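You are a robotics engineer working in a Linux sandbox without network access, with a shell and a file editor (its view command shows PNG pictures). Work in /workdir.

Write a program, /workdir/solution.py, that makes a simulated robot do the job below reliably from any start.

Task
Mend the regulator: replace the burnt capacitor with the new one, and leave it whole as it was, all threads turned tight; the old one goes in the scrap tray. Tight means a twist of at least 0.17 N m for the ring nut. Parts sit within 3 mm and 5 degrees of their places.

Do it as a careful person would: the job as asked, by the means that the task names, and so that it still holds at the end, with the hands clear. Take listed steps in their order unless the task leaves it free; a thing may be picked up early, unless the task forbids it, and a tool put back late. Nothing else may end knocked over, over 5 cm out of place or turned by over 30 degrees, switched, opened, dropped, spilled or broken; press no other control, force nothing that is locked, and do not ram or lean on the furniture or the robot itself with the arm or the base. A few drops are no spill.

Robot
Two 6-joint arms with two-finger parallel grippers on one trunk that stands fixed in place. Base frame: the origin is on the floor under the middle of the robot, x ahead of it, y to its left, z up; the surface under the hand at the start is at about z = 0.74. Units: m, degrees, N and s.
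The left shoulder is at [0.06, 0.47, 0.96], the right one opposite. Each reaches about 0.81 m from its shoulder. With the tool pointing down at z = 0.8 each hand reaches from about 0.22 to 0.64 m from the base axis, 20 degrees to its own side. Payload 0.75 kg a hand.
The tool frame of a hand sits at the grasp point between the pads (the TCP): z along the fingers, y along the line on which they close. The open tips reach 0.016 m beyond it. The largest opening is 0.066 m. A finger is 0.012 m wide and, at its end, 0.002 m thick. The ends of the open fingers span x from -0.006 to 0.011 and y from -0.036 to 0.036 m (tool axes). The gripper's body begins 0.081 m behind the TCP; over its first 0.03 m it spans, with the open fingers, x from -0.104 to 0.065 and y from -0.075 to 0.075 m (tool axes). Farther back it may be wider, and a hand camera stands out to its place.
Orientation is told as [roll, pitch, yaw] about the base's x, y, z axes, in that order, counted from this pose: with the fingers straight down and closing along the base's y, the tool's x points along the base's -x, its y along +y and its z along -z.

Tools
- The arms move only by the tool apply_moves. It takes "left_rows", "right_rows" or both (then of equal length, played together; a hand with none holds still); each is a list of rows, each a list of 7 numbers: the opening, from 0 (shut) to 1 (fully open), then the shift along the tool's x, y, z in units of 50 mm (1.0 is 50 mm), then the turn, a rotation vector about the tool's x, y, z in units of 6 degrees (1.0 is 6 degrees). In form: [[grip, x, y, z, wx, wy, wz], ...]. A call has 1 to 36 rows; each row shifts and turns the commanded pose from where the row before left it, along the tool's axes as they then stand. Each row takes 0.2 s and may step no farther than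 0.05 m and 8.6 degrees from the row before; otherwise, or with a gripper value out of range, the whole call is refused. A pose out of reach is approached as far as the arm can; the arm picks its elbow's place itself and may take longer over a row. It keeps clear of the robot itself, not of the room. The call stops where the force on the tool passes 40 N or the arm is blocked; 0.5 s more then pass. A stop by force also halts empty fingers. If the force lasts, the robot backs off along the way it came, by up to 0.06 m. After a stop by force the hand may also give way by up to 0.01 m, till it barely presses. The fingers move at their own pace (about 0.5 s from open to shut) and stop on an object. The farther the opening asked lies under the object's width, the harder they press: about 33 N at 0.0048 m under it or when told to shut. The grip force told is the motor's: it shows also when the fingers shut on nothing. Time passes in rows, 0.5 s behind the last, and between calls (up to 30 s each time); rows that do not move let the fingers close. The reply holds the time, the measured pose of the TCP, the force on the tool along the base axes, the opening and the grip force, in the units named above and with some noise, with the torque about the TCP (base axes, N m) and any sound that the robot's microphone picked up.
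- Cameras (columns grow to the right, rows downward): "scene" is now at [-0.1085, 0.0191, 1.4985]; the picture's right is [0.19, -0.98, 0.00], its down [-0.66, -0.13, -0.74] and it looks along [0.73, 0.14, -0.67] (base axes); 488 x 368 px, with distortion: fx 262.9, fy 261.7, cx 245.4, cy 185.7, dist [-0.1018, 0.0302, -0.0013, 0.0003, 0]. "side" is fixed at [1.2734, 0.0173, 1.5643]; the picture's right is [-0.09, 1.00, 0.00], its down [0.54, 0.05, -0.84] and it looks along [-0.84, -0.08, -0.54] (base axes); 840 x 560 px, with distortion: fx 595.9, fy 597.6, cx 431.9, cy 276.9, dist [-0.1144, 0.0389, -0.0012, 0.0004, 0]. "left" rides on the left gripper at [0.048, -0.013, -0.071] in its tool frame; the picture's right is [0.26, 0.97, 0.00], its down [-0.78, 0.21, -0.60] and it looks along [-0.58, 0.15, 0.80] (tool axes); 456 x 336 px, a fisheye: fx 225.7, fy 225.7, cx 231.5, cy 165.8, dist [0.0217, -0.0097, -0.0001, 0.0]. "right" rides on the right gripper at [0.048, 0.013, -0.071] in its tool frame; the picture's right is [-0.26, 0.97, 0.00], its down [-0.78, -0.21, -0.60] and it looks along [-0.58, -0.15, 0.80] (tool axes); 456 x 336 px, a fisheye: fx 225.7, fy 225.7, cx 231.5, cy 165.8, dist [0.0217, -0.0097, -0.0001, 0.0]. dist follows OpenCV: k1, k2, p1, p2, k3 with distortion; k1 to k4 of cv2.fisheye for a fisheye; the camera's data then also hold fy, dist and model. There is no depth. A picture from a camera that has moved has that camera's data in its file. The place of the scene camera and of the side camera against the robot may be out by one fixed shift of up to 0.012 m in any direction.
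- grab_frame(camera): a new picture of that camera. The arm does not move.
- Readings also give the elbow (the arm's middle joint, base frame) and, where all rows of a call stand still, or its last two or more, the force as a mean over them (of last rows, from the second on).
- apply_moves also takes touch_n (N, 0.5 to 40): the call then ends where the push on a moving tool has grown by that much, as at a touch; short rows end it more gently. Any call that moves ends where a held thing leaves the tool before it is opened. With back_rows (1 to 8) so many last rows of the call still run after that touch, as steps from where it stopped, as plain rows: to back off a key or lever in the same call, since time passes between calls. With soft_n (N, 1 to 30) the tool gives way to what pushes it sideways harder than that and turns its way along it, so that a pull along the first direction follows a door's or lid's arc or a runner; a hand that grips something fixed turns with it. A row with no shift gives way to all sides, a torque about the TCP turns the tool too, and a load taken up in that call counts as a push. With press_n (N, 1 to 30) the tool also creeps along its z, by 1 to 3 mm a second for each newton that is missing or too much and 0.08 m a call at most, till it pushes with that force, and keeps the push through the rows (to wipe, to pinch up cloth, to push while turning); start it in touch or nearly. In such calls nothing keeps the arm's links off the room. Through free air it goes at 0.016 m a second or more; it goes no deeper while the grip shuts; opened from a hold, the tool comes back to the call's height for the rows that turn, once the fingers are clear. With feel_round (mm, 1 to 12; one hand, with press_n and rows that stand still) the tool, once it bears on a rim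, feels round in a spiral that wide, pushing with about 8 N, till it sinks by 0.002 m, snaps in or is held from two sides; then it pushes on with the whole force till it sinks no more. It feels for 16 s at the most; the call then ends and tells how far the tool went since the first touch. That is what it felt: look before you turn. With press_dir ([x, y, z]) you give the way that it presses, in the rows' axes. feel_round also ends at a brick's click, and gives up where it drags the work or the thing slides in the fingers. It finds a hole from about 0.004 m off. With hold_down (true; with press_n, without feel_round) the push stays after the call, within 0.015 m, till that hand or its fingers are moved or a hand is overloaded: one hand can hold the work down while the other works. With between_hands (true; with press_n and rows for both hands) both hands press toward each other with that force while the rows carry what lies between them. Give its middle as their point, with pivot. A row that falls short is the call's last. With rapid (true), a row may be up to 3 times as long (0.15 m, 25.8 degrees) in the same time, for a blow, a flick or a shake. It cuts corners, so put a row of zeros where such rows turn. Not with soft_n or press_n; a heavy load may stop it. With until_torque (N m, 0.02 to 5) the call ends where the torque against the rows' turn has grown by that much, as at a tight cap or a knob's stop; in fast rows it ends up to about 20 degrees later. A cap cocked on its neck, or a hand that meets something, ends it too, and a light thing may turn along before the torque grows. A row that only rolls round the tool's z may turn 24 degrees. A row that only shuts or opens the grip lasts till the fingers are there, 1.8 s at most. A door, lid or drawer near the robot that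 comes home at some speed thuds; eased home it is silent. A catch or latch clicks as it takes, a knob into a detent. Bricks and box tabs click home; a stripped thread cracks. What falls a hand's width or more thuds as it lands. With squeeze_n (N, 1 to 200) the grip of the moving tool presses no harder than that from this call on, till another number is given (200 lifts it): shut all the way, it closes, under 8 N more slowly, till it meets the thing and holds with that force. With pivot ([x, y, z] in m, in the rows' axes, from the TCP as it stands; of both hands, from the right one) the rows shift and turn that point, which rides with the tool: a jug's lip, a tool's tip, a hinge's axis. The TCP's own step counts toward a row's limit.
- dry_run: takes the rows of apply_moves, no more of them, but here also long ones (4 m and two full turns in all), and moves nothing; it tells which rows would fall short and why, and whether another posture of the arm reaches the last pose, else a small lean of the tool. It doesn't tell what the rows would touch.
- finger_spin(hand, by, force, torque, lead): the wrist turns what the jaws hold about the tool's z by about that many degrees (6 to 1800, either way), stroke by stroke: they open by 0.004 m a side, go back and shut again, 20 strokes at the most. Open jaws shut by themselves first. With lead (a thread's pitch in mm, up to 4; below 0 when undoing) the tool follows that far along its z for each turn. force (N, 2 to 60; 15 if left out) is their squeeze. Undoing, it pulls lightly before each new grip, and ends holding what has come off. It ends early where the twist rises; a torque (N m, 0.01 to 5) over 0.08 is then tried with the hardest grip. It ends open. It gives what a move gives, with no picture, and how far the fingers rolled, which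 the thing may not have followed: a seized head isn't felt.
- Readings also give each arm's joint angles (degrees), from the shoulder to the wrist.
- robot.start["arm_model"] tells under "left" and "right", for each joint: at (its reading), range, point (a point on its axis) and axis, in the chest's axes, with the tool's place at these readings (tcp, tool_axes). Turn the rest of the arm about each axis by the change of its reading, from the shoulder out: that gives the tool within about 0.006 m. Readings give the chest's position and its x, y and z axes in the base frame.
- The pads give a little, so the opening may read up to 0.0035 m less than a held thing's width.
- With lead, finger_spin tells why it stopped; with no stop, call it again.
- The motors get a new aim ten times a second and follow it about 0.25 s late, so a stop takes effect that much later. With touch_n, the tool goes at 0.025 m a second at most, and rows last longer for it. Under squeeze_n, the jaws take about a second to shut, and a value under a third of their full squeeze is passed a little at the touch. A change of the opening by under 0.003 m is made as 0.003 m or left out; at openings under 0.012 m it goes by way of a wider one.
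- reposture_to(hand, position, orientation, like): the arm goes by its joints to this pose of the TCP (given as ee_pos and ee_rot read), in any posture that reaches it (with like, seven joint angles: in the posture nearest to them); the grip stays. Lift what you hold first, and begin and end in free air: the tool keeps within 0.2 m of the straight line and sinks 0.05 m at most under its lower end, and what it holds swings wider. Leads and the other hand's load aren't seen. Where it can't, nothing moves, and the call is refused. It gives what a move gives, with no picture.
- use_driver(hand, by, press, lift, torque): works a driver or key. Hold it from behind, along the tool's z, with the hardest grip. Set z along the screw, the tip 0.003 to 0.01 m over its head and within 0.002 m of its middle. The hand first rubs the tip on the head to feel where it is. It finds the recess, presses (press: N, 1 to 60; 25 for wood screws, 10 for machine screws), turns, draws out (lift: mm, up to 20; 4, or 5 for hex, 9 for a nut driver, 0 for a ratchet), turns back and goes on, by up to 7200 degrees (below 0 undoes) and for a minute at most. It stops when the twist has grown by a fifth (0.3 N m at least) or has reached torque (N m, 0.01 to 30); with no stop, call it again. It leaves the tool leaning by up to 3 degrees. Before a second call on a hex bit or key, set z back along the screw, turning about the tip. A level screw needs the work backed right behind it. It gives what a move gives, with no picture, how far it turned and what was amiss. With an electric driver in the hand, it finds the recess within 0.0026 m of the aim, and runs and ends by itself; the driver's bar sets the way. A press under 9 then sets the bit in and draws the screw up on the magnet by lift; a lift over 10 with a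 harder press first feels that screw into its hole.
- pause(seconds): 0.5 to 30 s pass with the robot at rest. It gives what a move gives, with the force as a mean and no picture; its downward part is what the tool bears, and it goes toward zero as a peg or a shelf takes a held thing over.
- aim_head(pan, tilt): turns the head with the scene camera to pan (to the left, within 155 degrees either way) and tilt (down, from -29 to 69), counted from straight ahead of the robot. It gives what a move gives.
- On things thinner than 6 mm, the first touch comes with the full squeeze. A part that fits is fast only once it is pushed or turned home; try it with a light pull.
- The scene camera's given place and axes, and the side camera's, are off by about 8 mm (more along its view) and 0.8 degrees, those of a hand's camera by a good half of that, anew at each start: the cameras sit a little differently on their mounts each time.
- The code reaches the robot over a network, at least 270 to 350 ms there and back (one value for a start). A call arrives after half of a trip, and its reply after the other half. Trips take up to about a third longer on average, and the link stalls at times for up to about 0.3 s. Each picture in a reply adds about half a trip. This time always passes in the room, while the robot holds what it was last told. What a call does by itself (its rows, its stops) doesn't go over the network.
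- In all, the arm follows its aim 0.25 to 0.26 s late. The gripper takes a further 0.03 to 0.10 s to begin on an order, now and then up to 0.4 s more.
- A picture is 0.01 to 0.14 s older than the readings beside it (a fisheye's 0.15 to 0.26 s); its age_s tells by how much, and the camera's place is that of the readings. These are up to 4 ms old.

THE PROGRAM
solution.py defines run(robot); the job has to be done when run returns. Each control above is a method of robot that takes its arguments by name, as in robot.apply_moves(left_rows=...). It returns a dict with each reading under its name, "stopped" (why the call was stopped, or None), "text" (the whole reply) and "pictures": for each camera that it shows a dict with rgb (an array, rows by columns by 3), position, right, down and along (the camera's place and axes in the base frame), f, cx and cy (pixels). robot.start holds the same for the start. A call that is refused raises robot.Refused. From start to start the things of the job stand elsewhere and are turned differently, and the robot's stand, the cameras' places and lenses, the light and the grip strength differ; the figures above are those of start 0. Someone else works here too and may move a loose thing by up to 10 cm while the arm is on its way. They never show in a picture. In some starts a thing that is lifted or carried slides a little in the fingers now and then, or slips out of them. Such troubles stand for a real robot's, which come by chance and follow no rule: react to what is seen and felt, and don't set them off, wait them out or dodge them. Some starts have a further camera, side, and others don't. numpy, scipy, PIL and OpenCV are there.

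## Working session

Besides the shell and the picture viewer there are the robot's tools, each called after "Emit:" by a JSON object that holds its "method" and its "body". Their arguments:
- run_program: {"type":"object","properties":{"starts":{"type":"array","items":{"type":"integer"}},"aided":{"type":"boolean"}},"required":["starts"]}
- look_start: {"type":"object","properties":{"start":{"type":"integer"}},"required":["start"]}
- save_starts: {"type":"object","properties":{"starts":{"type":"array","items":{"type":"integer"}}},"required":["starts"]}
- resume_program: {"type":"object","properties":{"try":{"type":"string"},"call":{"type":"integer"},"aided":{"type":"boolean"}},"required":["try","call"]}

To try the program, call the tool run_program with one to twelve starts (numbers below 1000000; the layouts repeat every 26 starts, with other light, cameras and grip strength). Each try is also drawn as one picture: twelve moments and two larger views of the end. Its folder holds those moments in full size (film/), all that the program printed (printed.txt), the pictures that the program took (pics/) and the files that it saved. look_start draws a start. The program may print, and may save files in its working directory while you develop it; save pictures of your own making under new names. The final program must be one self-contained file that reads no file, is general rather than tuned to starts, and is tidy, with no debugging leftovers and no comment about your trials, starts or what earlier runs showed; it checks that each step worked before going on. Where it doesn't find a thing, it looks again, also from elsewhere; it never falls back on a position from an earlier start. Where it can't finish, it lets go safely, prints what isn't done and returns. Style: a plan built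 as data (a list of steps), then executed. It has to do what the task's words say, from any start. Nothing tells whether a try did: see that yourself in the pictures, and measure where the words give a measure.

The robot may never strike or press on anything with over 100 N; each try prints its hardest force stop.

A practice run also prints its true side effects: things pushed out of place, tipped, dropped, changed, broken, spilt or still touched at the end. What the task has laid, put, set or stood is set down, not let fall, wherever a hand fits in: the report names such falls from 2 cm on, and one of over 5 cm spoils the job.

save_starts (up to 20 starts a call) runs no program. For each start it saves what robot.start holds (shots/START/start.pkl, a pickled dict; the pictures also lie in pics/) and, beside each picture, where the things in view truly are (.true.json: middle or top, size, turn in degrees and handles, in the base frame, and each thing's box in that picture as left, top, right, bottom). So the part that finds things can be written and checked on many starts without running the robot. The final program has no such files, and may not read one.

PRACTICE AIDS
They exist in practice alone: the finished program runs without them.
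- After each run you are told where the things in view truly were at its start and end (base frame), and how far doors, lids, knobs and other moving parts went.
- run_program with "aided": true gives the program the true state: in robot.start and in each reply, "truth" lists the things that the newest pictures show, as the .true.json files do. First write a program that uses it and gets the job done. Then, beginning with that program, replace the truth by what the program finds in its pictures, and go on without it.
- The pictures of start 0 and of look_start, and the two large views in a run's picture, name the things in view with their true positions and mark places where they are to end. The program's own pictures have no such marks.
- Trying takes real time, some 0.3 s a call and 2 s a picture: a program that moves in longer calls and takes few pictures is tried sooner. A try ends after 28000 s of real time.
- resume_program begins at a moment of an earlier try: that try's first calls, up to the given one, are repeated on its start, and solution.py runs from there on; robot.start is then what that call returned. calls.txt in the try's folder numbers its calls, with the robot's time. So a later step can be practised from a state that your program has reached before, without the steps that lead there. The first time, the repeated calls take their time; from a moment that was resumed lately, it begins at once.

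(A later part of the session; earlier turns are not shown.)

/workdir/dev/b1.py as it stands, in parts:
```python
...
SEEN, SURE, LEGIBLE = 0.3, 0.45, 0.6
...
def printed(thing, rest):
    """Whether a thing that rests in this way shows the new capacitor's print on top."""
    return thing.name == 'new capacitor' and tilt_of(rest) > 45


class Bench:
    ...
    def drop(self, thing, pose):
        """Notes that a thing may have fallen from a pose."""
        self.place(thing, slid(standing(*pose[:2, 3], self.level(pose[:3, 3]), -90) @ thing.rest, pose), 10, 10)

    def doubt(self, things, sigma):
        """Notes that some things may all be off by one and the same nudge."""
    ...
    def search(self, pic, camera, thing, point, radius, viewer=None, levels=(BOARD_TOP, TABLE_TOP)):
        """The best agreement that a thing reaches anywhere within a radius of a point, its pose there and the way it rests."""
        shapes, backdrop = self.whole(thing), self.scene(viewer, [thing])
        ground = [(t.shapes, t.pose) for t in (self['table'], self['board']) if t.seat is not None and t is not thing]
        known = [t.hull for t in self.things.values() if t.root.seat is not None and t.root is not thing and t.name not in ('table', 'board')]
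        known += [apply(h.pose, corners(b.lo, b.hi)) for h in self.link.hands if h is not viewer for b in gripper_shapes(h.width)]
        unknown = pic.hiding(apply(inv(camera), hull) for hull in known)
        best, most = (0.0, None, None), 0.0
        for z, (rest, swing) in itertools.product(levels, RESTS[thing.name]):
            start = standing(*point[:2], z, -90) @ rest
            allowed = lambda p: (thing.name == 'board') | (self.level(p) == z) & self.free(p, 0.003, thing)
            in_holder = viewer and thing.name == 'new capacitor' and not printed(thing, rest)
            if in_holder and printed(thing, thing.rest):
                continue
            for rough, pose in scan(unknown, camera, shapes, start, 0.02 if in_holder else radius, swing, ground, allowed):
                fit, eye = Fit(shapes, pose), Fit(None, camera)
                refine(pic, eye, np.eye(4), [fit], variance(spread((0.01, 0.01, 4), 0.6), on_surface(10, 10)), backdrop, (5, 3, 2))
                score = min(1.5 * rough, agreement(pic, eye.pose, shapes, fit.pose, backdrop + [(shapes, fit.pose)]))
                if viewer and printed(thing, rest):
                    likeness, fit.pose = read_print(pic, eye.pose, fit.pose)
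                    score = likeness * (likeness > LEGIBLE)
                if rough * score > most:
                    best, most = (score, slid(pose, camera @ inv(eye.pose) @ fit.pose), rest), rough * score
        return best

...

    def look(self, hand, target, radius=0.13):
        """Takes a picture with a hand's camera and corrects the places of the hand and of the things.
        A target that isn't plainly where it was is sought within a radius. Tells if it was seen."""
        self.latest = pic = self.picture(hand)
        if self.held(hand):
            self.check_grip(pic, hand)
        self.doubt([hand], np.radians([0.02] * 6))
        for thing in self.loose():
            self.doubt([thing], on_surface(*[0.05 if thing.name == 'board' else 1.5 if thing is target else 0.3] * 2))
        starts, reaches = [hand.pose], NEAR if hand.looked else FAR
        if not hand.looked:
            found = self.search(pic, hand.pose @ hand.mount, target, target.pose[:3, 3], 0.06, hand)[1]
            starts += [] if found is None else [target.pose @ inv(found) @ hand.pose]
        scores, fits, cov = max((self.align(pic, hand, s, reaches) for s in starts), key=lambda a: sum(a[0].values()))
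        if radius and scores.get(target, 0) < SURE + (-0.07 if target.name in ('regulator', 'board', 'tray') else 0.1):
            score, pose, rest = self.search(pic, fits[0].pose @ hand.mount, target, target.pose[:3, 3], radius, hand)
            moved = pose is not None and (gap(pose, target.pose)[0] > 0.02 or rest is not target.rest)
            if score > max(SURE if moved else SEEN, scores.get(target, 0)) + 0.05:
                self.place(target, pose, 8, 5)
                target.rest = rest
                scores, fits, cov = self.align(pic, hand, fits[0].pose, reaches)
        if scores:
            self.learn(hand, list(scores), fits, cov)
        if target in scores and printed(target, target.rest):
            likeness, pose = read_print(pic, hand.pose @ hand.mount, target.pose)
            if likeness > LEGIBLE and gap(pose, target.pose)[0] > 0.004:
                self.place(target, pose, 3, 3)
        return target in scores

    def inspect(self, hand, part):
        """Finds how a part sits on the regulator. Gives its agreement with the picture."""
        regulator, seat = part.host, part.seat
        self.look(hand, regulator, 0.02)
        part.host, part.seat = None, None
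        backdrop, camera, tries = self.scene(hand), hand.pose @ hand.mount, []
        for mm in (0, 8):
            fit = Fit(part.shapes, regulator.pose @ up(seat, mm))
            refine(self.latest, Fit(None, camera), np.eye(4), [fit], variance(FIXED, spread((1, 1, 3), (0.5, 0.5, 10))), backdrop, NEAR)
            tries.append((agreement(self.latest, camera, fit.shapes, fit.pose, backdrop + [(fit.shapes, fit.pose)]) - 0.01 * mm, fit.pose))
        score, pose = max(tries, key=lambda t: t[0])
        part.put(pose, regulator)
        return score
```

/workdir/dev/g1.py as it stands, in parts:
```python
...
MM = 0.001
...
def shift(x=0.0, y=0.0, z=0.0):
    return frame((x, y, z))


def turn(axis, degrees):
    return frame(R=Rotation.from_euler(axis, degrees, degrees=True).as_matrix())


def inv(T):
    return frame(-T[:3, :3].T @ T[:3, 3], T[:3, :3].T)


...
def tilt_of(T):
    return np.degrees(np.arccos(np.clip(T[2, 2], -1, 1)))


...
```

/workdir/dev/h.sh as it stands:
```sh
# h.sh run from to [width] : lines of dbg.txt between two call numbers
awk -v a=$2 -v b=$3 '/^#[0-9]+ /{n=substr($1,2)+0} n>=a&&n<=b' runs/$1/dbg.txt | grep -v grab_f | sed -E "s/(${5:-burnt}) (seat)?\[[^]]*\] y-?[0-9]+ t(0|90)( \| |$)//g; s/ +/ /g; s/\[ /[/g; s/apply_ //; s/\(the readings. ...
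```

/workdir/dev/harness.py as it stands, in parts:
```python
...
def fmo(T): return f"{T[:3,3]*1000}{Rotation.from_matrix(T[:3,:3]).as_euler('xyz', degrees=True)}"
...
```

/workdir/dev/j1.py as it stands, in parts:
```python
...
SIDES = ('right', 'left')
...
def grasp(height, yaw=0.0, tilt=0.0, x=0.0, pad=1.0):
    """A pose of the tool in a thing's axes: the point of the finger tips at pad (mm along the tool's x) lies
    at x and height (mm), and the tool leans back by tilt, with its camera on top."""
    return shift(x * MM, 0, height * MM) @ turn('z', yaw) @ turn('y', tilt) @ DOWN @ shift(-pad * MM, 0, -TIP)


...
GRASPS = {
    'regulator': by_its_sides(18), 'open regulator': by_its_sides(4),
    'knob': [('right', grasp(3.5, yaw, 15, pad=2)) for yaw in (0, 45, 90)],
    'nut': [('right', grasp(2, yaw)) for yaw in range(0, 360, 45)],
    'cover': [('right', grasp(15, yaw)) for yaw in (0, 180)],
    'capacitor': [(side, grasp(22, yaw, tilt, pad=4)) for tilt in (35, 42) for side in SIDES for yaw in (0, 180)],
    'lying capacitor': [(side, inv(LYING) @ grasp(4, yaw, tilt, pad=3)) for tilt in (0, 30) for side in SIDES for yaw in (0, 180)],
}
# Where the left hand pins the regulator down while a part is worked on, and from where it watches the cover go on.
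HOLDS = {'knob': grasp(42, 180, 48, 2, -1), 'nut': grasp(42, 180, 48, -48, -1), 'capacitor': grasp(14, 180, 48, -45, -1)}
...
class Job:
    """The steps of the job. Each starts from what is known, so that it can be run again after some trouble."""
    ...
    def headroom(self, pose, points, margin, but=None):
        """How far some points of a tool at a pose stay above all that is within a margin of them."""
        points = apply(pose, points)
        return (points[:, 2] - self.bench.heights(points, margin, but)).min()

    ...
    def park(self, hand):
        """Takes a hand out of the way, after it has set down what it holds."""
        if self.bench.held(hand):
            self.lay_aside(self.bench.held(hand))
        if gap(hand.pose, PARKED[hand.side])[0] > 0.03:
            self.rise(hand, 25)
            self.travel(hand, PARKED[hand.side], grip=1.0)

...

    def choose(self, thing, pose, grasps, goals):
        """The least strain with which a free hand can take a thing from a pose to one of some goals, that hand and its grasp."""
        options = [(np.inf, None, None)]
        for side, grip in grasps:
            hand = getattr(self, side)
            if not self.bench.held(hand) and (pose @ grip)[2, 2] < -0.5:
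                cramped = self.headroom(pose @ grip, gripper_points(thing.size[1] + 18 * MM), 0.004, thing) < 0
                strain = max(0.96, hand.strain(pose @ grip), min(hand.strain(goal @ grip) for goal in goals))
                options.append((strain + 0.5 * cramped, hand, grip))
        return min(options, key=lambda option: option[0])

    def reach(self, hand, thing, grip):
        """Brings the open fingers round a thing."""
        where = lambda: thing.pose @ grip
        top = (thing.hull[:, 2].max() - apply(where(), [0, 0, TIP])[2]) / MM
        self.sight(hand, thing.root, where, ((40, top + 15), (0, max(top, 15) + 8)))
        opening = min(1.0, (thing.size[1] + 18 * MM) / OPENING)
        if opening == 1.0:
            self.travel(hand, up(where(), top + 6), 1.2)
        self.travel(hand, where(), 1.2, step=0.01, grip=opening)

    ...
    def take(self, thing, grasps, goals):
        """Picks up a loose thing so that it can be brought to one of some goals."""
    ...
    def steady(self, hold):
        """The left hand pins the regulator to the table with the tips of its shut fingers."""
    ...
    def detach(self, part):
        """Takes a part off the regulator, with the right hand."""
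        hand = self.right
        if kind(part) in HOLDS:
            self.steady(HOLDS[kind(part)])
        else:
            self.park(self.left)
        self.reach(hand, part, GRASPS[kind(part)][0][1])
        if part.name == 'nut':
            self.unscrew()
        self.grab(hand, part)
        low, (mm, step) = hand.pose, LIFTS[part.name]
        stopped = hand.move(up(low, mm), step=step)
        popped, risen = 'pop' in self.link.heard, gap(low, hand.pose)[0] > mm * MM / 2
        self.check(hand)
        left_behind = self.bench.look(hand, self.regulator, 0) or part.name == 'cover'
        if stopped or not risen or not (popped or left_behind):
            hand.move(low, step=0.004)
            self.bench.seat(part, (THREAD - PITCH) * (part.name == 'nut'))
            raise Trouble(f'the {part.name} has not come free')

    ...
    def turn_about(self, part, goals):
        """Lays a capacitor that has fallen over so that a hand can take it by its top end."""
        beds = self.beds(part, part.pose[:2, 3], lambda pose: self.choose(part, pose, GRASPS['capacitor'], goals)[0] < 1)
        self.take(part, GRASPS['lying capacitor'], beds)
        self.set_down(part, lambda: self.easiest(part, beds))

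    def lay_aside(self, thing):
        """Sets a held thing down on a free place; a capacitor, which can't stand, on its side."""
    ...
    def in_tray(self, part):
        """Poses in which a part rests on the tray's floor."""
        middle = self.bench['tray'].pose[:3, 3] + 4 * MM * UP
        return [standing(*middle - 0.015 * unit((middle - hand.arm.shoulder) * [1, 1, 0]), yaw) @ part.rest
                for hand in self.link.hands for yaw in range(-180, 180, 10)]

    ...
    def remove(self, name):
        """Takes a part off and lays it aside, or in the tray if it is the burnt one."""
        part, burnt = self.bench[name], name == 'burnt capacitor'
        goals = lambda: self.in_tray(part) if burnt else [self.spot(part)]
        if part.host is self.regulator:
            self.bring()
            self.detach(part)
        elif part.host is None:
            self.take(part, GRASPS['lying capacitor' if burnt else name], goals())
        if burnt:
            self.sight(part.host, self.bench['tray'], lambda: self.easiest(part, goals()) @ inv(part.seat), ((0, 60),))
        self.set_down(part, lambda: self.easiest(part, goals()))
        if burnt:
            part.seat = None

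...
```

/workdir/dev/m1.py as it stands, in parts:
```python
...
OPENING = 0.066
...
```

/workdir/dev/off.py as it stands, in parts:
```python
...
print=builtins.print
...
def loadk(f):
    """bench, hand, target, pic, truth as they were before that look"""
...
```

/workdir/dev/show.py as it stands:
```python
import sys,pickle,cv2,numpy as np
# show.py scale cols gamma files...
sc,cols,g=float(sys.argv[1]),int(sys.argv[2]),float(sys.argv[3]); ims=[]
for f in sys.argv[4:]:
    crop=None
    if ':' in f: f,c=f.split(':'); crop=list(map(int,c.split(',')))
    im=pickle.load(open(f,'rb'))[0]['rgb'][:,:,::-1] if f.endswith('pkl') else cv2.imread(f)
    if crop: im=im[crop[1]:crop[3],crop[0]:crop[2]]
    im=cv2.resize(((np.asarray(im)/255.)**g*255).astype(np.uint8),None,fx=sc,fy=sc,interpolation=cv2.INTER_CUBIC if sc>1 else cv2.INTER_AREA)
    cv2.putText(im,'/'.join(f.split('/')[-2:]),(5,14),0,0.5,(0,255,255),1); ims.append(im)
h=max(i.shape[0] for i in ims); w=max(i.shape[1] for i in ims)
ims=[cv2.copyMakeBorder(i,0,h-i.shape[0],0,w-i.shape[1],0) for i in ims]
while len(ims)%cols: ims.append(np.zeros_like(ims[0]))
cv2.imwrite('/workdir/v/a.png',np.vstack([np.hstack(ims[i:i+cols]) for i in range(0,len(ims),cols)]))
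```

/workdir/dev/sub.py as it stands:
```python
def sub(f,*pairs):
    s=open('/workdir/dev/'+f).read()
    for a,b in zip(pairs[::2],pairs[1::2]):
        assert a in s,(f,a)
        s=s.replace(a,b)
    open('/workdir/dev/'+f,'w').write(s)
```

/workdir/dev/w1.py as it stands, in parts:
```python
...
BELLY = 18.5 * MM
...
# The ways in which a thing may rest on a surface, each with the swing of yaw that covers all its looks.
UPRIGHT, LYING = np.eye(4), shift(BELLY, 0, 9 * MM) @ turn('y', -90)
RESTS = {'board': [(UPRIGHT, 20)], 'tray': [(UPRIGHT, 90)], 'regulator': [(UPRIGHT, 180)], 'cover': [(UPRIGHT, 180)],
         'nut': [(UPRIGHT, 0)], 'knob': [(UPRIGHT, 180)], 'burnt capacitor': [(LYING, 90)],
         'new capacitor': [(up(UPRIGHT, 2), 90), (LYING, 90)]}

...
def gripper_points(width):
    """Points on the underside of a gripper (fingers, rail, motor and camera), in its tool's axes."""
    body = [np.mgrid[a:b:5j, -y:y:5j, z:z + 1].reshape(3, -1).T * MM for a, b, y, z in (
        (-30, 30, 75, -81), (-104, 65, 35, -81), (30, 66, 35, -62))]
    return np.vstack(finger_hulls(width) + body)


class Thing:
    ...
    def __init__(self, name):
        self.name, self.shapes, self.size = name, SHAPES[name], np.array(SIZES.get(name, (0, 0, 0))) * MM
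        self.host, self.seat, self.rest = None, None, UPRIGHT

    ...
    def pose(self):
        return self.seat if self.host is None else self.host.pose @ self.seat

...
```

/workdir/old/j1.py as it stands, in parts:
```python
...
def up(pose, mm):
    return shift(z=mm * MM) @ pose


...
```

```bash
cd /workdir; sh dev/h.sh 039_start40 248 262 220 'burnt|cover|nut|knob'; sh dev/h.sh 039_start41 234 243 220 'new c|cover|nut|knob'; ls runs/039_start40/k_2[5-6]* runs/039_start41/k_2[34]*
```

```text
#248 t=525.0 L1 [533.5 40.6 796.3][0.7 41.5 90.9] F[2.5 -2.1 0.7] T[-10 -14 20] w34.9 g33 
#249 t=527.3 L7 [536.3 39.8 823.9][-0.4 42.1 90.6] F[10.2 -6.7 -8. ] T[-10 -16 26] w34.9 g33 
#250 t=529.5 L6 [450.1 27.5 852.5][0.6 43.1 89. ] F[15. -12.2 -6.6] T[9 6 -19] w34.9 g33 
#251 t=530.8 L1 [449.7 27.8 853.5][0.4 43.2 88.8] F[15.3 -11.2 -5.7] T[9 6 -17] w50.9 g0 
#252 t=532.1 L1 [449.8 27.9 853.1][0.3 43.4 89. ] F[15.1 -10.5 -6.5] T[9 12 -28] w0.0 g26 
INJECTED drop
#253 pause t=533.4 seconds=0.5 
!!!! refit new capacitor: the new capacitor slipped out of the fingers
== checkpoint 253 trouble
#254 t=541.4 L32 [398.7 73.9 872.9][-0.3 -0.1 -49.3] F[14.7 -15.7 -2.7] T[7 18 7] w66.0 g0 
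 T: new c [442 59 740] y88 t180 | regul [300 -35 740] y-92 t0
 search new capacitor [447.2 34.7 740. ][0. 0. -172.1] 0.15 2.4s
 look left new capacitor False {'board': 0.71, 'tray': 0.66, 'regul': 0.5, 'knob': 0.68} eps [-0.6 0.3 0.2 -0.2 -0.1 0.1] rel [0.8 -0.5 -0.2 0.1 -0.2 0. ] err [7.4 -46.2 -178.8]
#256 t=547.6 L9 [425.3 149.4 911.7][-0.2 -0.4 -49.4] F[14.6 -12. -2. ] T[-17 -7 2] w66.0 g0 
 T: new c [442 59 740] y88 t180 | regul [300 -35 740] y-92 t0
 search new capacitor [446.7 -2. 740. ][0. 0. -90.5] 0.11 1.3s
 look left new capacitor False {'board': 0.59, 'tray': 0.58, 'regul': 0.49} eps [0.2 0.9 0.7 -0.3 0. 0.1] rel [-0.7 1.2 0.9 -0.2 -0.1 0.1] err [7.4 -46.2 -178.8]
#258 t=553.2 L11 [317.7 62.4 906. ][0.4 0.5 -50.1] F[-6.8 10.4 -0.4] T[-14 -3 1] w66.0 g0 
 T: new c [442 59 740] y88 t180 | regul [300 -35 740] y-92 t0
 search new capacitor [439.1 3.7 740. ][0. 0. -174.9] 0.09 1.3s
 look left new capacitor False {'board': 0.82, 'tray': 0.7, 'regul': 0.53} eps [-0.3 0.1 -0.6 -0.3 -0. 0.1] rel [1. -0.8 -1.4 0.2 -0.1 -0. ] err [7.4 -46.2 -178.8]
#260 t=558.2 L9 [398.4 73.3 907.4][0.2 0.6 -49.3] F[-12.8 14. -2.4] T[-13 -20 0] w66.0 g0 
 T: new c [442 59 740] y88 t180 | regul [300 -35 740] y-92 t0
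 search new capacitor [451.6 -3.1 740. ][0. 0. -179.5] 0.11 1.7s
 look left new capacitor False {'board': 0.69, 'tray': 0.63, 'regul': 0.52, 'knob': 0.8} eps [-0.5 0.4 0.5 -0.2 -0.1 0.1] rel [-0.4 -0.4 1.2 -0. 0. -0. ] err [7.4 -46.2 -178.8]
!!!! refit new capacitor: the new capacitor was not found
== checkpoint 261 trouble
#262 t=563.1 L5 [395.8 73.4 867.2][0.1 0.1 -49.4] F[1.8 -3. 4.6] T[23 12 -1] w66.0 g0 
#234 t=458.6 R1 [371.4 -59.8 859. ][0.1 35. -98.5] F[-5.4 -6.9 1.9] T[3 15 1] w50.7 g0 ['heard: thud']
#235 t=460.0 R1 [371.4 -58.4 859.8][0.1 35.4 -98.4] F[-3.6 -4.1 3.7] T[-13 18 19] w0.0 g26 
INJECTED drop
#236 pause t=461.4 seconds=0.5 
!!!! remove burnt capacitor: the burnt capacitor slipped out of the fingers
== checkpoint 236 trouble
#237 t=463.7 L7 [310.2 31.3 794.2][0.1 47.6 87.3] F[7.3 -6.2 -9.4] T[-24 18 -15] w0.0 g26 
#238 t=465.8 L6 [310.2 31.3 820. ][-0.2 47.6 87.2] F[7.5 -6.9 -9.1] T[-28 24 -17] w0.0 g25 
#239 t=470.6 L19 [300.7 379.1 981.1][-1. 0.4 45.1] F[1.1 -0.9 -6.5] T[-20 -28 6] w65.5 g0 
#240 t=478.8 R34 [358.4 -70. 868.8][-0.3 -0. 53.3] F[-5.1 -6.5 -0.2] T[12 5 -2] w66.0 g0 
 T: burnt [376 -25 740] y82 t90 | regul [309 -28 740] y-92 t0
 search burnt capacitor [376.8 -20.6 740. ][0. 0. -99.] 0.83 lying 2.9s
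 look right burnt capacitor True {'board': 0.58, 'tray': 0.52, 'regul': 0.74, 'burnt': 0.82, 'new c': 0.69} eps [-0.3 1.7 0.5 -0.2 -0.1 -0.1] rel [93.9 -0.8 -159.9 0.2 89.9 0.1] err [-2.1 -13.9 126.8]
!!!! remove burnt capacitor: no hand can take the burnt capacitor where it lies
== checkpoint 241 trouble
#242 t=486.9 R4 [355.8 -63.7 868.1][0.1 0.4 54.1] F[-8.6 -13.2 -1.2] T[16 -9 -2] w66.0 g0 
 T: burnt [376 -25 740] y82 t90 | regul [309 -28 740] y-92 t0
 look right burnt capacitor True {'board': 0.61, 'tray': 0.54, 'regul': 0.75, 'burnt': 0.84, 'new c': 0.69} eps [0.1 1.4 0.2 -0.1 -0.1 -0.1] rel [-0.3 0.2 0.2 -0.2 0.1 0. ] err [-2.1 -14.3 126.9]
!!!! remove burnt capacitor: no hand can take the burnt capacitor where it lies
== checkpoint 243 trouble
runs/039_start40/k_255.pkl
runs/039_start40/k_257.pkl
runs/039_start40/k_259.pkl
runs/039_start40/k_261.pkl
runs/039_start40/k_263.pkl
runs/039_start40/k_265.pkl
runs/039_start40/k_267.pkl
runs/039_start40/k_269.pkl
runs/039_start41/k_232.pkl
runs/039_start41/k_241.pkl
runs/039_start41/k_243.pkl
runs/039_start41/k_245.pkl
runs/039_start41/k_247.pkl
runs/039_start41/k_249.pkl
```

```bash
cd /workdir; python dev/show.py 0.8 2 1 runs/039_start40/l_255.jpg runs/039_start41/l_241.jpg
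```

```text
(no output)
```

View /workdir/v/a.png

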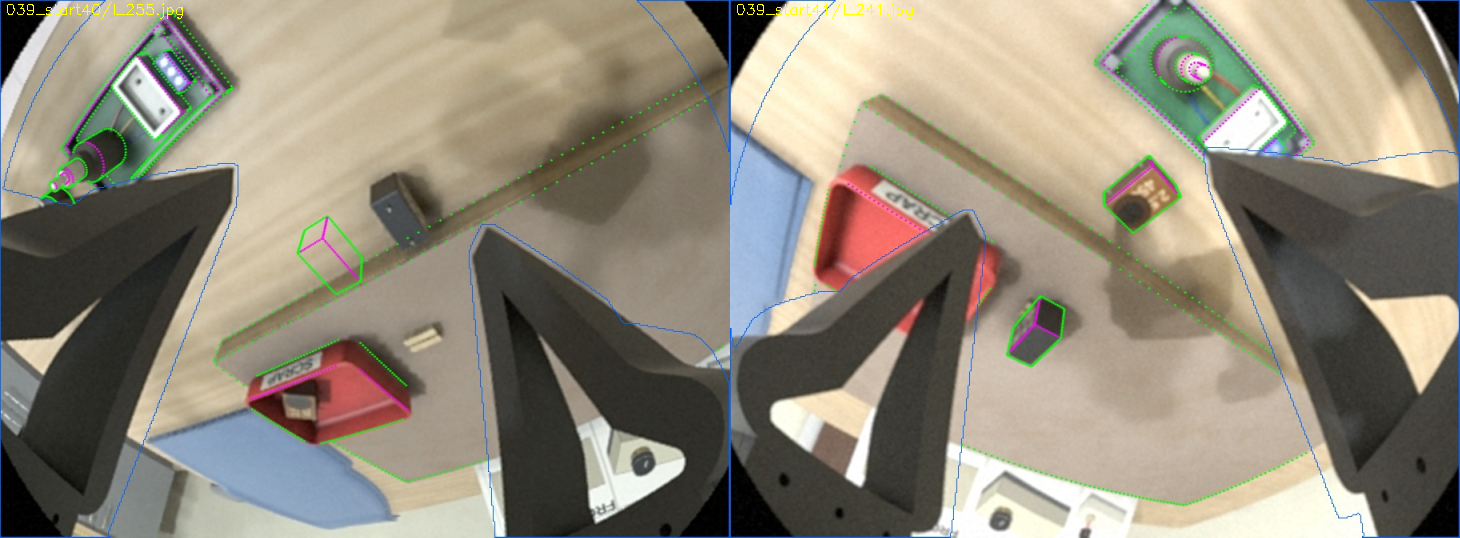

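```bash
cd /workdir; grep -l -i "left the\|leaves the\|slipped" runs/*/dbg.txt; for r in 034_start5 032_start24; do n=$(grep -m1 'slipped' runs/$r/printed.txt | grep -o '^#[0-9]*' | tr -d '#'); awk -v a=$((n-4)) -v b=$((n+3)) '/^#[0-9]+ /{n=substr($1,2)+0} n>=a&&n<=b' runs/$r/dbg.txt | grep -v grab_f | sed -E 's/ +/ /g' | cut -c1-330; echo; done
```

```text
runs/024_start0/dbg.txt
runs/026_start0/dbg.txt
runs/031_start18/dbg.txt
runs/032_start24/dbg.txt
runs/034_start5/dbg.txt
runs/039_start37/dbg.txt
runs/039_start38/dbg.txt
runs/039_start39/dbg.txt
runs/039_start40/dbg.txt
runs/039_start41/dbg.txt
runs/039_start42/dbg.txt
#15 apply_ t=39.7 L4 [487.4 165.4 796.9][ 0. 9.9 91.2] F[-8.5 5.9 -1.2] T[-18 -28 5] w66.0 g0 
#16 apply_ t=41.4 L1 [487.2 165.4 797.2][ 0. 9.7 91.2] F[-0.9 1.3 0.7] T[-18 30 -7] w56.8 g33 
#17 apply_ t=43.8 L7 [486.7 164.9 811.5][ 0.3 9.6 91.2] F[ 1.5 -1.4 -10.2] T[-23 -26 9] w56.8 g34 
#18 apply_ t=46.3 L17 [444.3 120.9 854.2][-0.1 9.3 90.2] F[ 5.1 -3.8 1.1] T[ 2 20 1] w0.0 g26 STOP stopped in row 6 (left hand): the held thing left the tool; the commanded pose is now the measured o ['stopped in row 6 (left hand): the held thing left the tool; the commanded pose is now the measured one']
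#19 pause t=47.6 seconds=0.5 
!!!! bring: the regulator slipped out of the fingers
== checkpoint 19 trouble
#20 apply_ t=49.9 L7 [443.9 120. 885.9][-0.1 9.6 90. ] F[ 0.1 -0.5 -8.1] T[-23 -21 4] w0.0 g26 
#21 apply_ t=57.4 L31 [422.1 141.9 870.5][ 0.1 0.1 -41.6] F[ 8.5 -8. -3.2] T[-5 10 4] w65.9 g0 
 T: cover seat[0 0 0] y0 t0 | new c [477 25 766] y-90 t0 | nut seat[ 0 -1 0] y0 t0 | knob seat[ 0 -1 0] y0 t0 | regul [490 166 764] y-89 t0
 search regulator [485.4 167.1 764. ][ 0. 0. -89.] 0.85 34.9s
 look left regulator True {'board': 0.5, 'tray': 0.88, 'regul': 0.84, 'new c': 0.71} eps [ 0.5 -0.1 0.4 -0.2 0. -0. ] rel [ 44.7 -41.8 0.6 -0.2 -0.3 -1.6] err [-4.6 0.9 0.1]

#327 apply_ t=672.6 R4 [308.7 -63.5 816.3][-0.1 -0.8 38.4] F[-6.5 -7.9 1.7] T[ 15 -20 5] w23.4 g33 
#328 apply_ t=674.3 R4 [308.7 -63.4 816.2][-0.1 -0.8 38.4] F[-3.4 -5.3 3.3] T[-15 -3 4] w23.4 g33 
#329 apply_ t=676.7 R7 [308.9 -63.5 814.9][ 0.1 -0.8 38.4] F[-0.9 -0.5 11.5] T[-19 25 -6] w23.4 g33 
!!!! refit nut: the nut does not go home
== checkpoint 329 trouble
#330 apply_ t=678.8 R7 [310.6 -62.1 842. ][ 0.4 -1.6 38.2] F[2.3 4.8 0.5] T[-24 15 1] w0.0 g26 STOP stopped in row 5 (right hand): the held thing left the tool; the commanded pose is now the measured ['stopped in row 5 (right hand): the held thing left the tool; the commanded pose is now the measured one']
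#331 pause t=680.2 seconds=0.5 
!!!! refit nut: the nut slipped out of the fingers
== checkpoint 331 trouble
#332 apply_ t=682.5 L7 [309.8 23. 825. ][ 1. 48.5 90.3] F[ 6.9 -8.3 -8.1] T[ 1 1 -17] w0.0 g26 
#333 apply_ t=690.1 R29 [306.6 -70.3 873.4][ 0.1 15.2 -91.8] F[ 8.7 11.3 -2.8] T[-14 20 3] w65.9 g0 
 T: cover seat[0 0 0] y0 t0 | new c seat[ 0 -1 -1] y0 t0 | nut seat[0 0 9] y162 t0 | knob [ 295 -145 740] y-91 t0 | burnt [ 435 -116 768] y-121 t90 | regul [306 -39 740] y-94 t0
 look right regulator True {'board': 0.81, 'tray': 0.68, 'regul': 0.62, 'knob': 0.65} eps [ 0.1 -0.3 0.2 -0. -0.1 -0.1] rel [ 1. 2. -0.1 0.3 -0.1 1.3] err [-0.7 2.9 1.1]
 inspect nut 0.79 [ 0.7 -0.5 6.4 -0. 0. -0. ]
```

```bash
cd /workdir; for r in 024_start0 026_start0 031_start18; do echo $r; grep -n -i -B2 -A4 -m1 "left the\|leaves the\|slipped" runs/$r/dbg.txt | grep -v grab_f | sed -E 's/ +/ /g' | cut -c1-250; done; sed -n 1,40p dev/t40.py | head -30
```

```text
024_start0
77- T: cover seat[0 1 0] y0 t0 | new c seat[ 0 1 -1] y0 t0 | nut seat[0 0 9] y-15 t0 | knob [ 295 -139 740] y-94 t0 | burnt [434 -31 768] y-118 t90 | regul [314 -19 740] y-82 t0
78:#299 apply_ t=562.5 R6 [310.2 -53.2 805.8][0.3 0.5 4.5] F[1.8 3.7 1.9] T[-14 10 -2] w0.0 g23 STOP stopped in row 1 (right hand): the held thing left the tool; the commanded pose is now the measured ['stopped in row 1 (right hand): the held thing l
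79- at [-1. -5. 6.5][ 0.4 0.1 93.5]
81- T: cover seat[-1 1 0] y0 t0 | new c seat[ 0 0 -1] y0 t0 | nut seat[-1 0 9] y-38 t0 | knob [ 295 -139 740] y-94 t0 | burnt [434 -31 768] y-118 t90 | regul [316 -19 740] y-81 t0
82-#301 apply_ t=564.7 R4 [309. -52.2 805.8][ -0.2 0.4 -54.7] F[3.5 5.1 0.1] T[-30 10 7] w0.0 g23 
026_start0
82- T: cover seat[0 0 0] y-1 t0 | nut seat[ 0 -1 0] y83 t0 | knob [ 295 -139 740] y-94 t0 | burnt [434 -31 768] y-118 t90 | regul [309 -9 740] y-96 t0
83:#422 apply_ t=736.7 R5 [318.2 -55.1 799. ][ -0.1 -0.4 -79. ] F[2.3 4.9 2.3] T[-16 17 -3] w0.0 g23 STOP stopped in row 3 (right hand): the held thing left the tool; the commanded pose is now the measured ['stopped in row 3 (right hand): the held th
85- T: cover seat[0 0 0] y0 t0 | nut seat[-1 0 0] y83 t0 | knob [ 295 -139 740] y-94 t0 | burnt [434 -31 768] y-118 t90 | regul [309 -2 740] y-97 t0
86-#424 apply_ t=739.0 R5 [317.9 -55.5 799. ][ -0.1 -0.5 -86.8] F[3.6 4.1 0.9] T[-22 25 -2] w0.0 g23 
031_start18
531-#405 apply_ t=781.4 R4 [319.5 -55.2 803.4][ 0. -0.2 42.9] F[2.6 4.8 1.7] T[-26 22 -8] w37.2 g0 
532-#406 apply_ t=782.7 R1 [319.8 -56.2 803.2][-0.1 -0.1 43.2] F[ 0.1 -1.6 2.3] T[ 29 -16 0] w22.2 g33 
533:#407 apply_ t=785.4 R8 [313.6 -50. 803.2][ 0.6 0.2 -35.7] F[2.2 3.8 0.3] T[-33 20 -2] w0.0 g24 until_torque=0.08 STOP stopped in row 5 (right hand): the held thing left the tool; the commanded pose is now the measured ['stopped in row 5 (right ha
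534-#408 apply_ t=786.4 R1 [313.6 -50. 803.2][ 0.6 0.2 -35.7] F[-0.1 -1.4 -0.3] T[ 4 -3 -7] w0.0 g23 
535-#409 apply_ t=787.7 R1 [313.6 -49.9 803.3][ 0.6 0.2 -35.3] F[0.2 0.6 0.2] T[-10 9 -1] w36.9 g0 
536-#410 apply_ t=789.4 R4 [313.5 -50.7 803.2][ 0.3 -0.4 43.1] F[-1.6 -4.1 0.3] T[ 10 -14 3] w37.2 g0 
exec(open('/workdir/dev/off.py').read())
import glob,re,sys
rows=[]
for f in sorted(glob.glob('../runs/03[0-2]_*/k_*.pkl')):
    d=pickle.load(open(f,'rb'))
    held=[n for n,(h,s,r) in d[4].items() if h in('left','right')]
    if not held: continue
    b,hand,target,pic,tp=loadk(f); th=b[held[0]]
    tr=[t for t in d[6] if NAMES.get(t['name'])==held[0] and 'centre' in t]
    if not tr or tr[0]['tilt']>30: continue
    c=apply(th.pose,th.size*UP/2); dz=(tr[0]['centre'][2]-c[2])*1e3
    rows.append((f[8:-4],held[0],th.host is hand,round(dz,1),tr[0]['tilt'],round(tilt_of(th.pose),1)))
import collections
by=collections.defaultdict(list)
for r in rows: by[r[1]].append(r[3])
for k,v in by.items(): print(k,len(v),np.percentile(v,[0,5,25,50,75,95,100]))
for r in rows:
    if abs(r[3]-np.median(by[r[1]]))>2.4 or abs(r[4]-r[5])>2.5: print(r)
```

```bash
cd /workdir/dev; python - <<'EOF'
from sub import sub
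sub('w1.py',
"""UPRIGHT, LYING = np.eye(4), shift(BELLY, 0, 9 * MM) @ turn('y', -90)
""","""UPRIGHT, LYING, UPTURNED = np.eye(4), shift(BELLY, 0, 9 * MM) @ turn('y', -90), shift(z=31 * MM) @ turn('y', 180)
""",
"""'burnt capacitor': [(LYING, 90)],
         'new capacitor': [(up(UPRIGHT, 2), 90), (LYING, 90)]}""","""'burnt capacitor': [(LYING, 90), (UPTURNED, 90)],
         'new capacitor': [(up(UPRIGHT, 2), 90), (LYING, 90), (UPTURNED, 90)]}""",
"self.host, self.seat, self.rest = None, None, UPRIGHT","self.host, self.seat, self.rest, self.fallen = None, None, UPRIGHT, False")
sub('b1.py',
"""    return thing.name == 'new capacitor' and tilt_of(rest) > 45
""","""    return thing.name == 'new capacitor' and 45 < tilt_of(rest) < 135
""",
"""@ thing.rest, pose), 10, 10)
""","""@ thing.rest, pose), 10, 10)
        thing.fallen = True
""",
"""            in_holder = viewer and thing.name == 'new capacitor' and not printed(thing, rest)
            if in_holder and printed(thing, thing.rest):
                continue
""","""            in_holder = viewer and thing.name == 'new capacitor' and tilt_of(rest) < 45
            if in_holder and tilt_of(thing.rest) > 45 or rest is UPTURNED and not thing.fallen:
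                continue
""",
"""    def look(self, hand, target, radius=0.13):""","""    def look(self, hand, target, radius=0.13, wary=False):""",
"""        A target that isn't plainly where it was is sought within a radius. Tells if it was seen.""",
"""        A target that isn't plainly where it was, or any if wary, is sought within a radius. Tells if it was seen.""",
"""        if radius and scores.get(target, 0) < SURE + (-0.07 if target.name in ('regulator', 'board', 'tray') else 0.1):
""","""        plain = scores.get(target, 0) > SURE + (-0.07 if target.name in ('regulator', 'board', 'tray') else 0.1)
        if radius and (wary or not plain):
""",
"self.look(hand, regulator, 0.02)","self.look(hand, regulator, 0.02, True)")
sub('j1.py',
"""for side in SIDES for yaw in (0, 180)],
}""","""for side in SIDES for yaw in (0, 180)],
    'upturned capacitor': [(side, inv(UPTURNED) @ grasp(13, yaw, 40, pad=4)) for side in SIDES for yaw in (0, 180)],
}""",
"""                cramped = self.headroom(pose @ grip, gripper_points(thing.size[1] + 18 * MM), 0.004, thing) < 0
""","""                cramped = {18: 0.0, 12: 0.03, 8: 0.06, None: 0.5}[self.leeway(thing, pose @ grip)]
""",
"options.append((strain + 0.5 * cramped, hand, grip))","options.append((strain + cramped, hand, grip))",
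"""    def choose(self, thing""","""    def leeway(self, thing, tool):
        \"\"\"By how many mm the fingers of a tool at a pose can open beyond a thing without meeting another, if at all.\"\"\"
        return next((mm for mm in (18, 12, 8) if self.headroom(tool, gripper_points(thing.size[1] + mm * MM), mm * MM / 5, thing.root) > 0), None)

    def choose(self, thing""",
"opening = min(1.0, (thing.size[1] + 18 * MM) / OPENING)","opening = min(1.0, (thing.size[1] + (self.leeway(thing, where()) or 8) * MM) / OPENING)",
"""            self.take(part, GRASPS['lying capacitor' if burnt else name], goals())
""","""            self.take(part, GRASPS['lying capacitor'] + GRASPS['upturned capacitor'] if burnt else GRASPS[name], goals())
""",
"""        beds = self.beds(part, part.pose[:2, 3], lambda pose: self.choose(part, pose, GRASPS['capacitor'], goals)[0] < 1)
""","""        if tilt_of(part.pose) > 135:
            self.take(part, GRASPS['upturned capacitor'], [part.pose])
            self.lay_aside(part)
            if self.choose(part, part.pose, GRASPS['capacitor'], goals)[0] < 1:
                return
        beds = self.beds(part, part.pose[:2, 3], lambda pose: self.choose(part, pose, GRASPS['capacitor'], goals)[0] < 1)
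""",
"""        self.park(self.left)
        self.reach(hand, knob, GRASPS['knob'][0][1])
""","""        self.steady(HOLDS['knob'])
        self.reach(hand, knob, GRASPS['knob'][0][1])
""")
EOF
grep -n "choose(part, part.pose, GRASPS\['capacitor'\], self.seats" j1.py
cat > t45.py <<'EOF'
exec(open('/workdir/dev/off.py').read())
def mkjob(b):
    j=Job.__new__(Job); j.link=b.link; j.left,j.right=b.link.hands; j.bench=b; j.regulator=b['regulator']; return j
for f in ('039_start40/k_255','039_start40/k_257','039_start40/k_259','039_start40/k_261','039_start41/k_241'):
    b,hand,t,pic,tp=loadk(f'/workdir/runs/{f}.pkl'); t.fallen=True
    r=b.search(pic,hand.pose@hand.mount,t,t.pose[:3,3],0.2,hand); print(f,r[0],fmo(r[1]))
    print(b.look(hand,t,0.2),fmo(t.pose))
    j=mkjob(b)
    if 'burnt' in t.name: print(j.choose(t,t.pose,GRASPS['lying capacitor']+GRASPS['upturned capacitor'],j.in_tray(t))[0])
    else: print(j.choose(t,t.pose,GRASPS['upturned capacitor'],[t.pose])[0])
EOF
python t45.py
```

```text
449:            if kind(part) == 'capacitor' and self.choose(part, part.pose, GRASPS['capacitor'], self.seats(part))[0] > 1:
039_start40/k_255 0.5395288100931064 [451.9  60.1 771. ][180.    0.   83.5]
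True [450.8  60.2 771. ][180.   -0.   87.1]
1.46
039_start40/k_257 0.5797159704883055 [450.6  57.1 771. ][180.    0.   87.7]
True [451.   59.7 771. ][180.   -0.   88.8]
1.46
039_start40/k_259 0.772506988694882 [453.6  60.2 771. ][180.    0.   88.7]
True [451.8  59.3 771. ][180.    0.   88.7]
1.46
039_start40/k_261 0.5726055367972613 [452.1  57.9 771. ][180.    0.   82.6]
True [451.4  58.6 771. ][180.    0.   82.5]
1.46
039_start41/k_241 0.817234567116522 [374.8 -41.2 749. ][-98.8 -90.    0. ]
True [373.9 -39.  749. ][ -7.7 -90.  -91.3]
1.46<sys>:0: UserWarning: Gimbal lock detected. Setting third angle to zero since it is not possible to uniquely determine all angles.
```

```bash
cd /workdir; ls; ls dev; wc -l dev/g1.py dev/v1.py dev/f1.py dev/m1.py dev/w1.py dev/b1.py dev/j1.py dev/harness.py; cat dev/mk.sh
```

```text
dev
old
pics
runs
shots
solution.py
start0
v
b1.py
bak031
bak034
bundle.py
cams014.pkl
dbg.py
e1.py
e10.py
e11.py
e12.py
e13.py
e14.py
e2.py
e3.py
e4.py
e5.py
e6.py
e7.py
e8.py
e9.py
f.sh
f1.py
fing.pkl
fing.py
g.sh
g1.py
h.sh
harness.py
inject.txt
j1.py
kin0.py
lib0.py
lib1.py
lock
m1.py
mk.sh
mont.py
off.py
rep.py
show.py
sub.py
t1.py
t10.py
t11.py
t12.py
t13.py
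t14.py
t2.py
t20.py
t21.py
t22.py
t23.py
t24.py
t25.py
t26.py
t27.py
t3.py
t30.py
t31.py
t32.py
t33.py
t34.py
t35.py
t36.py
t37.py
t38.py
t39.py
t4.py
t40.py
t41.pkl
t41.py
t42.py
t43.py
t44.py
t45.py
t5.py
t6.py
t7.py
t8.py
t9.py
trk0.py
true028.pkl
v1.py
vis0.py
w1.py
x0.py
x1.py
x2.py
x3.py
x4.py
  100 dev/g1.py
  319 dev/v1.py
   58 dev/f1.py
  188 dev/m1.py
  125 dev/w1.py
  215 dev/b1.py
  588 dev/j1.py
  108 dev/harness.py
 1701 total
cd /workdir/dev; cat g1.py v1.py f1.py m1.py w1.py b1.py j1.py harness.py "$@" > ../solution.py
```

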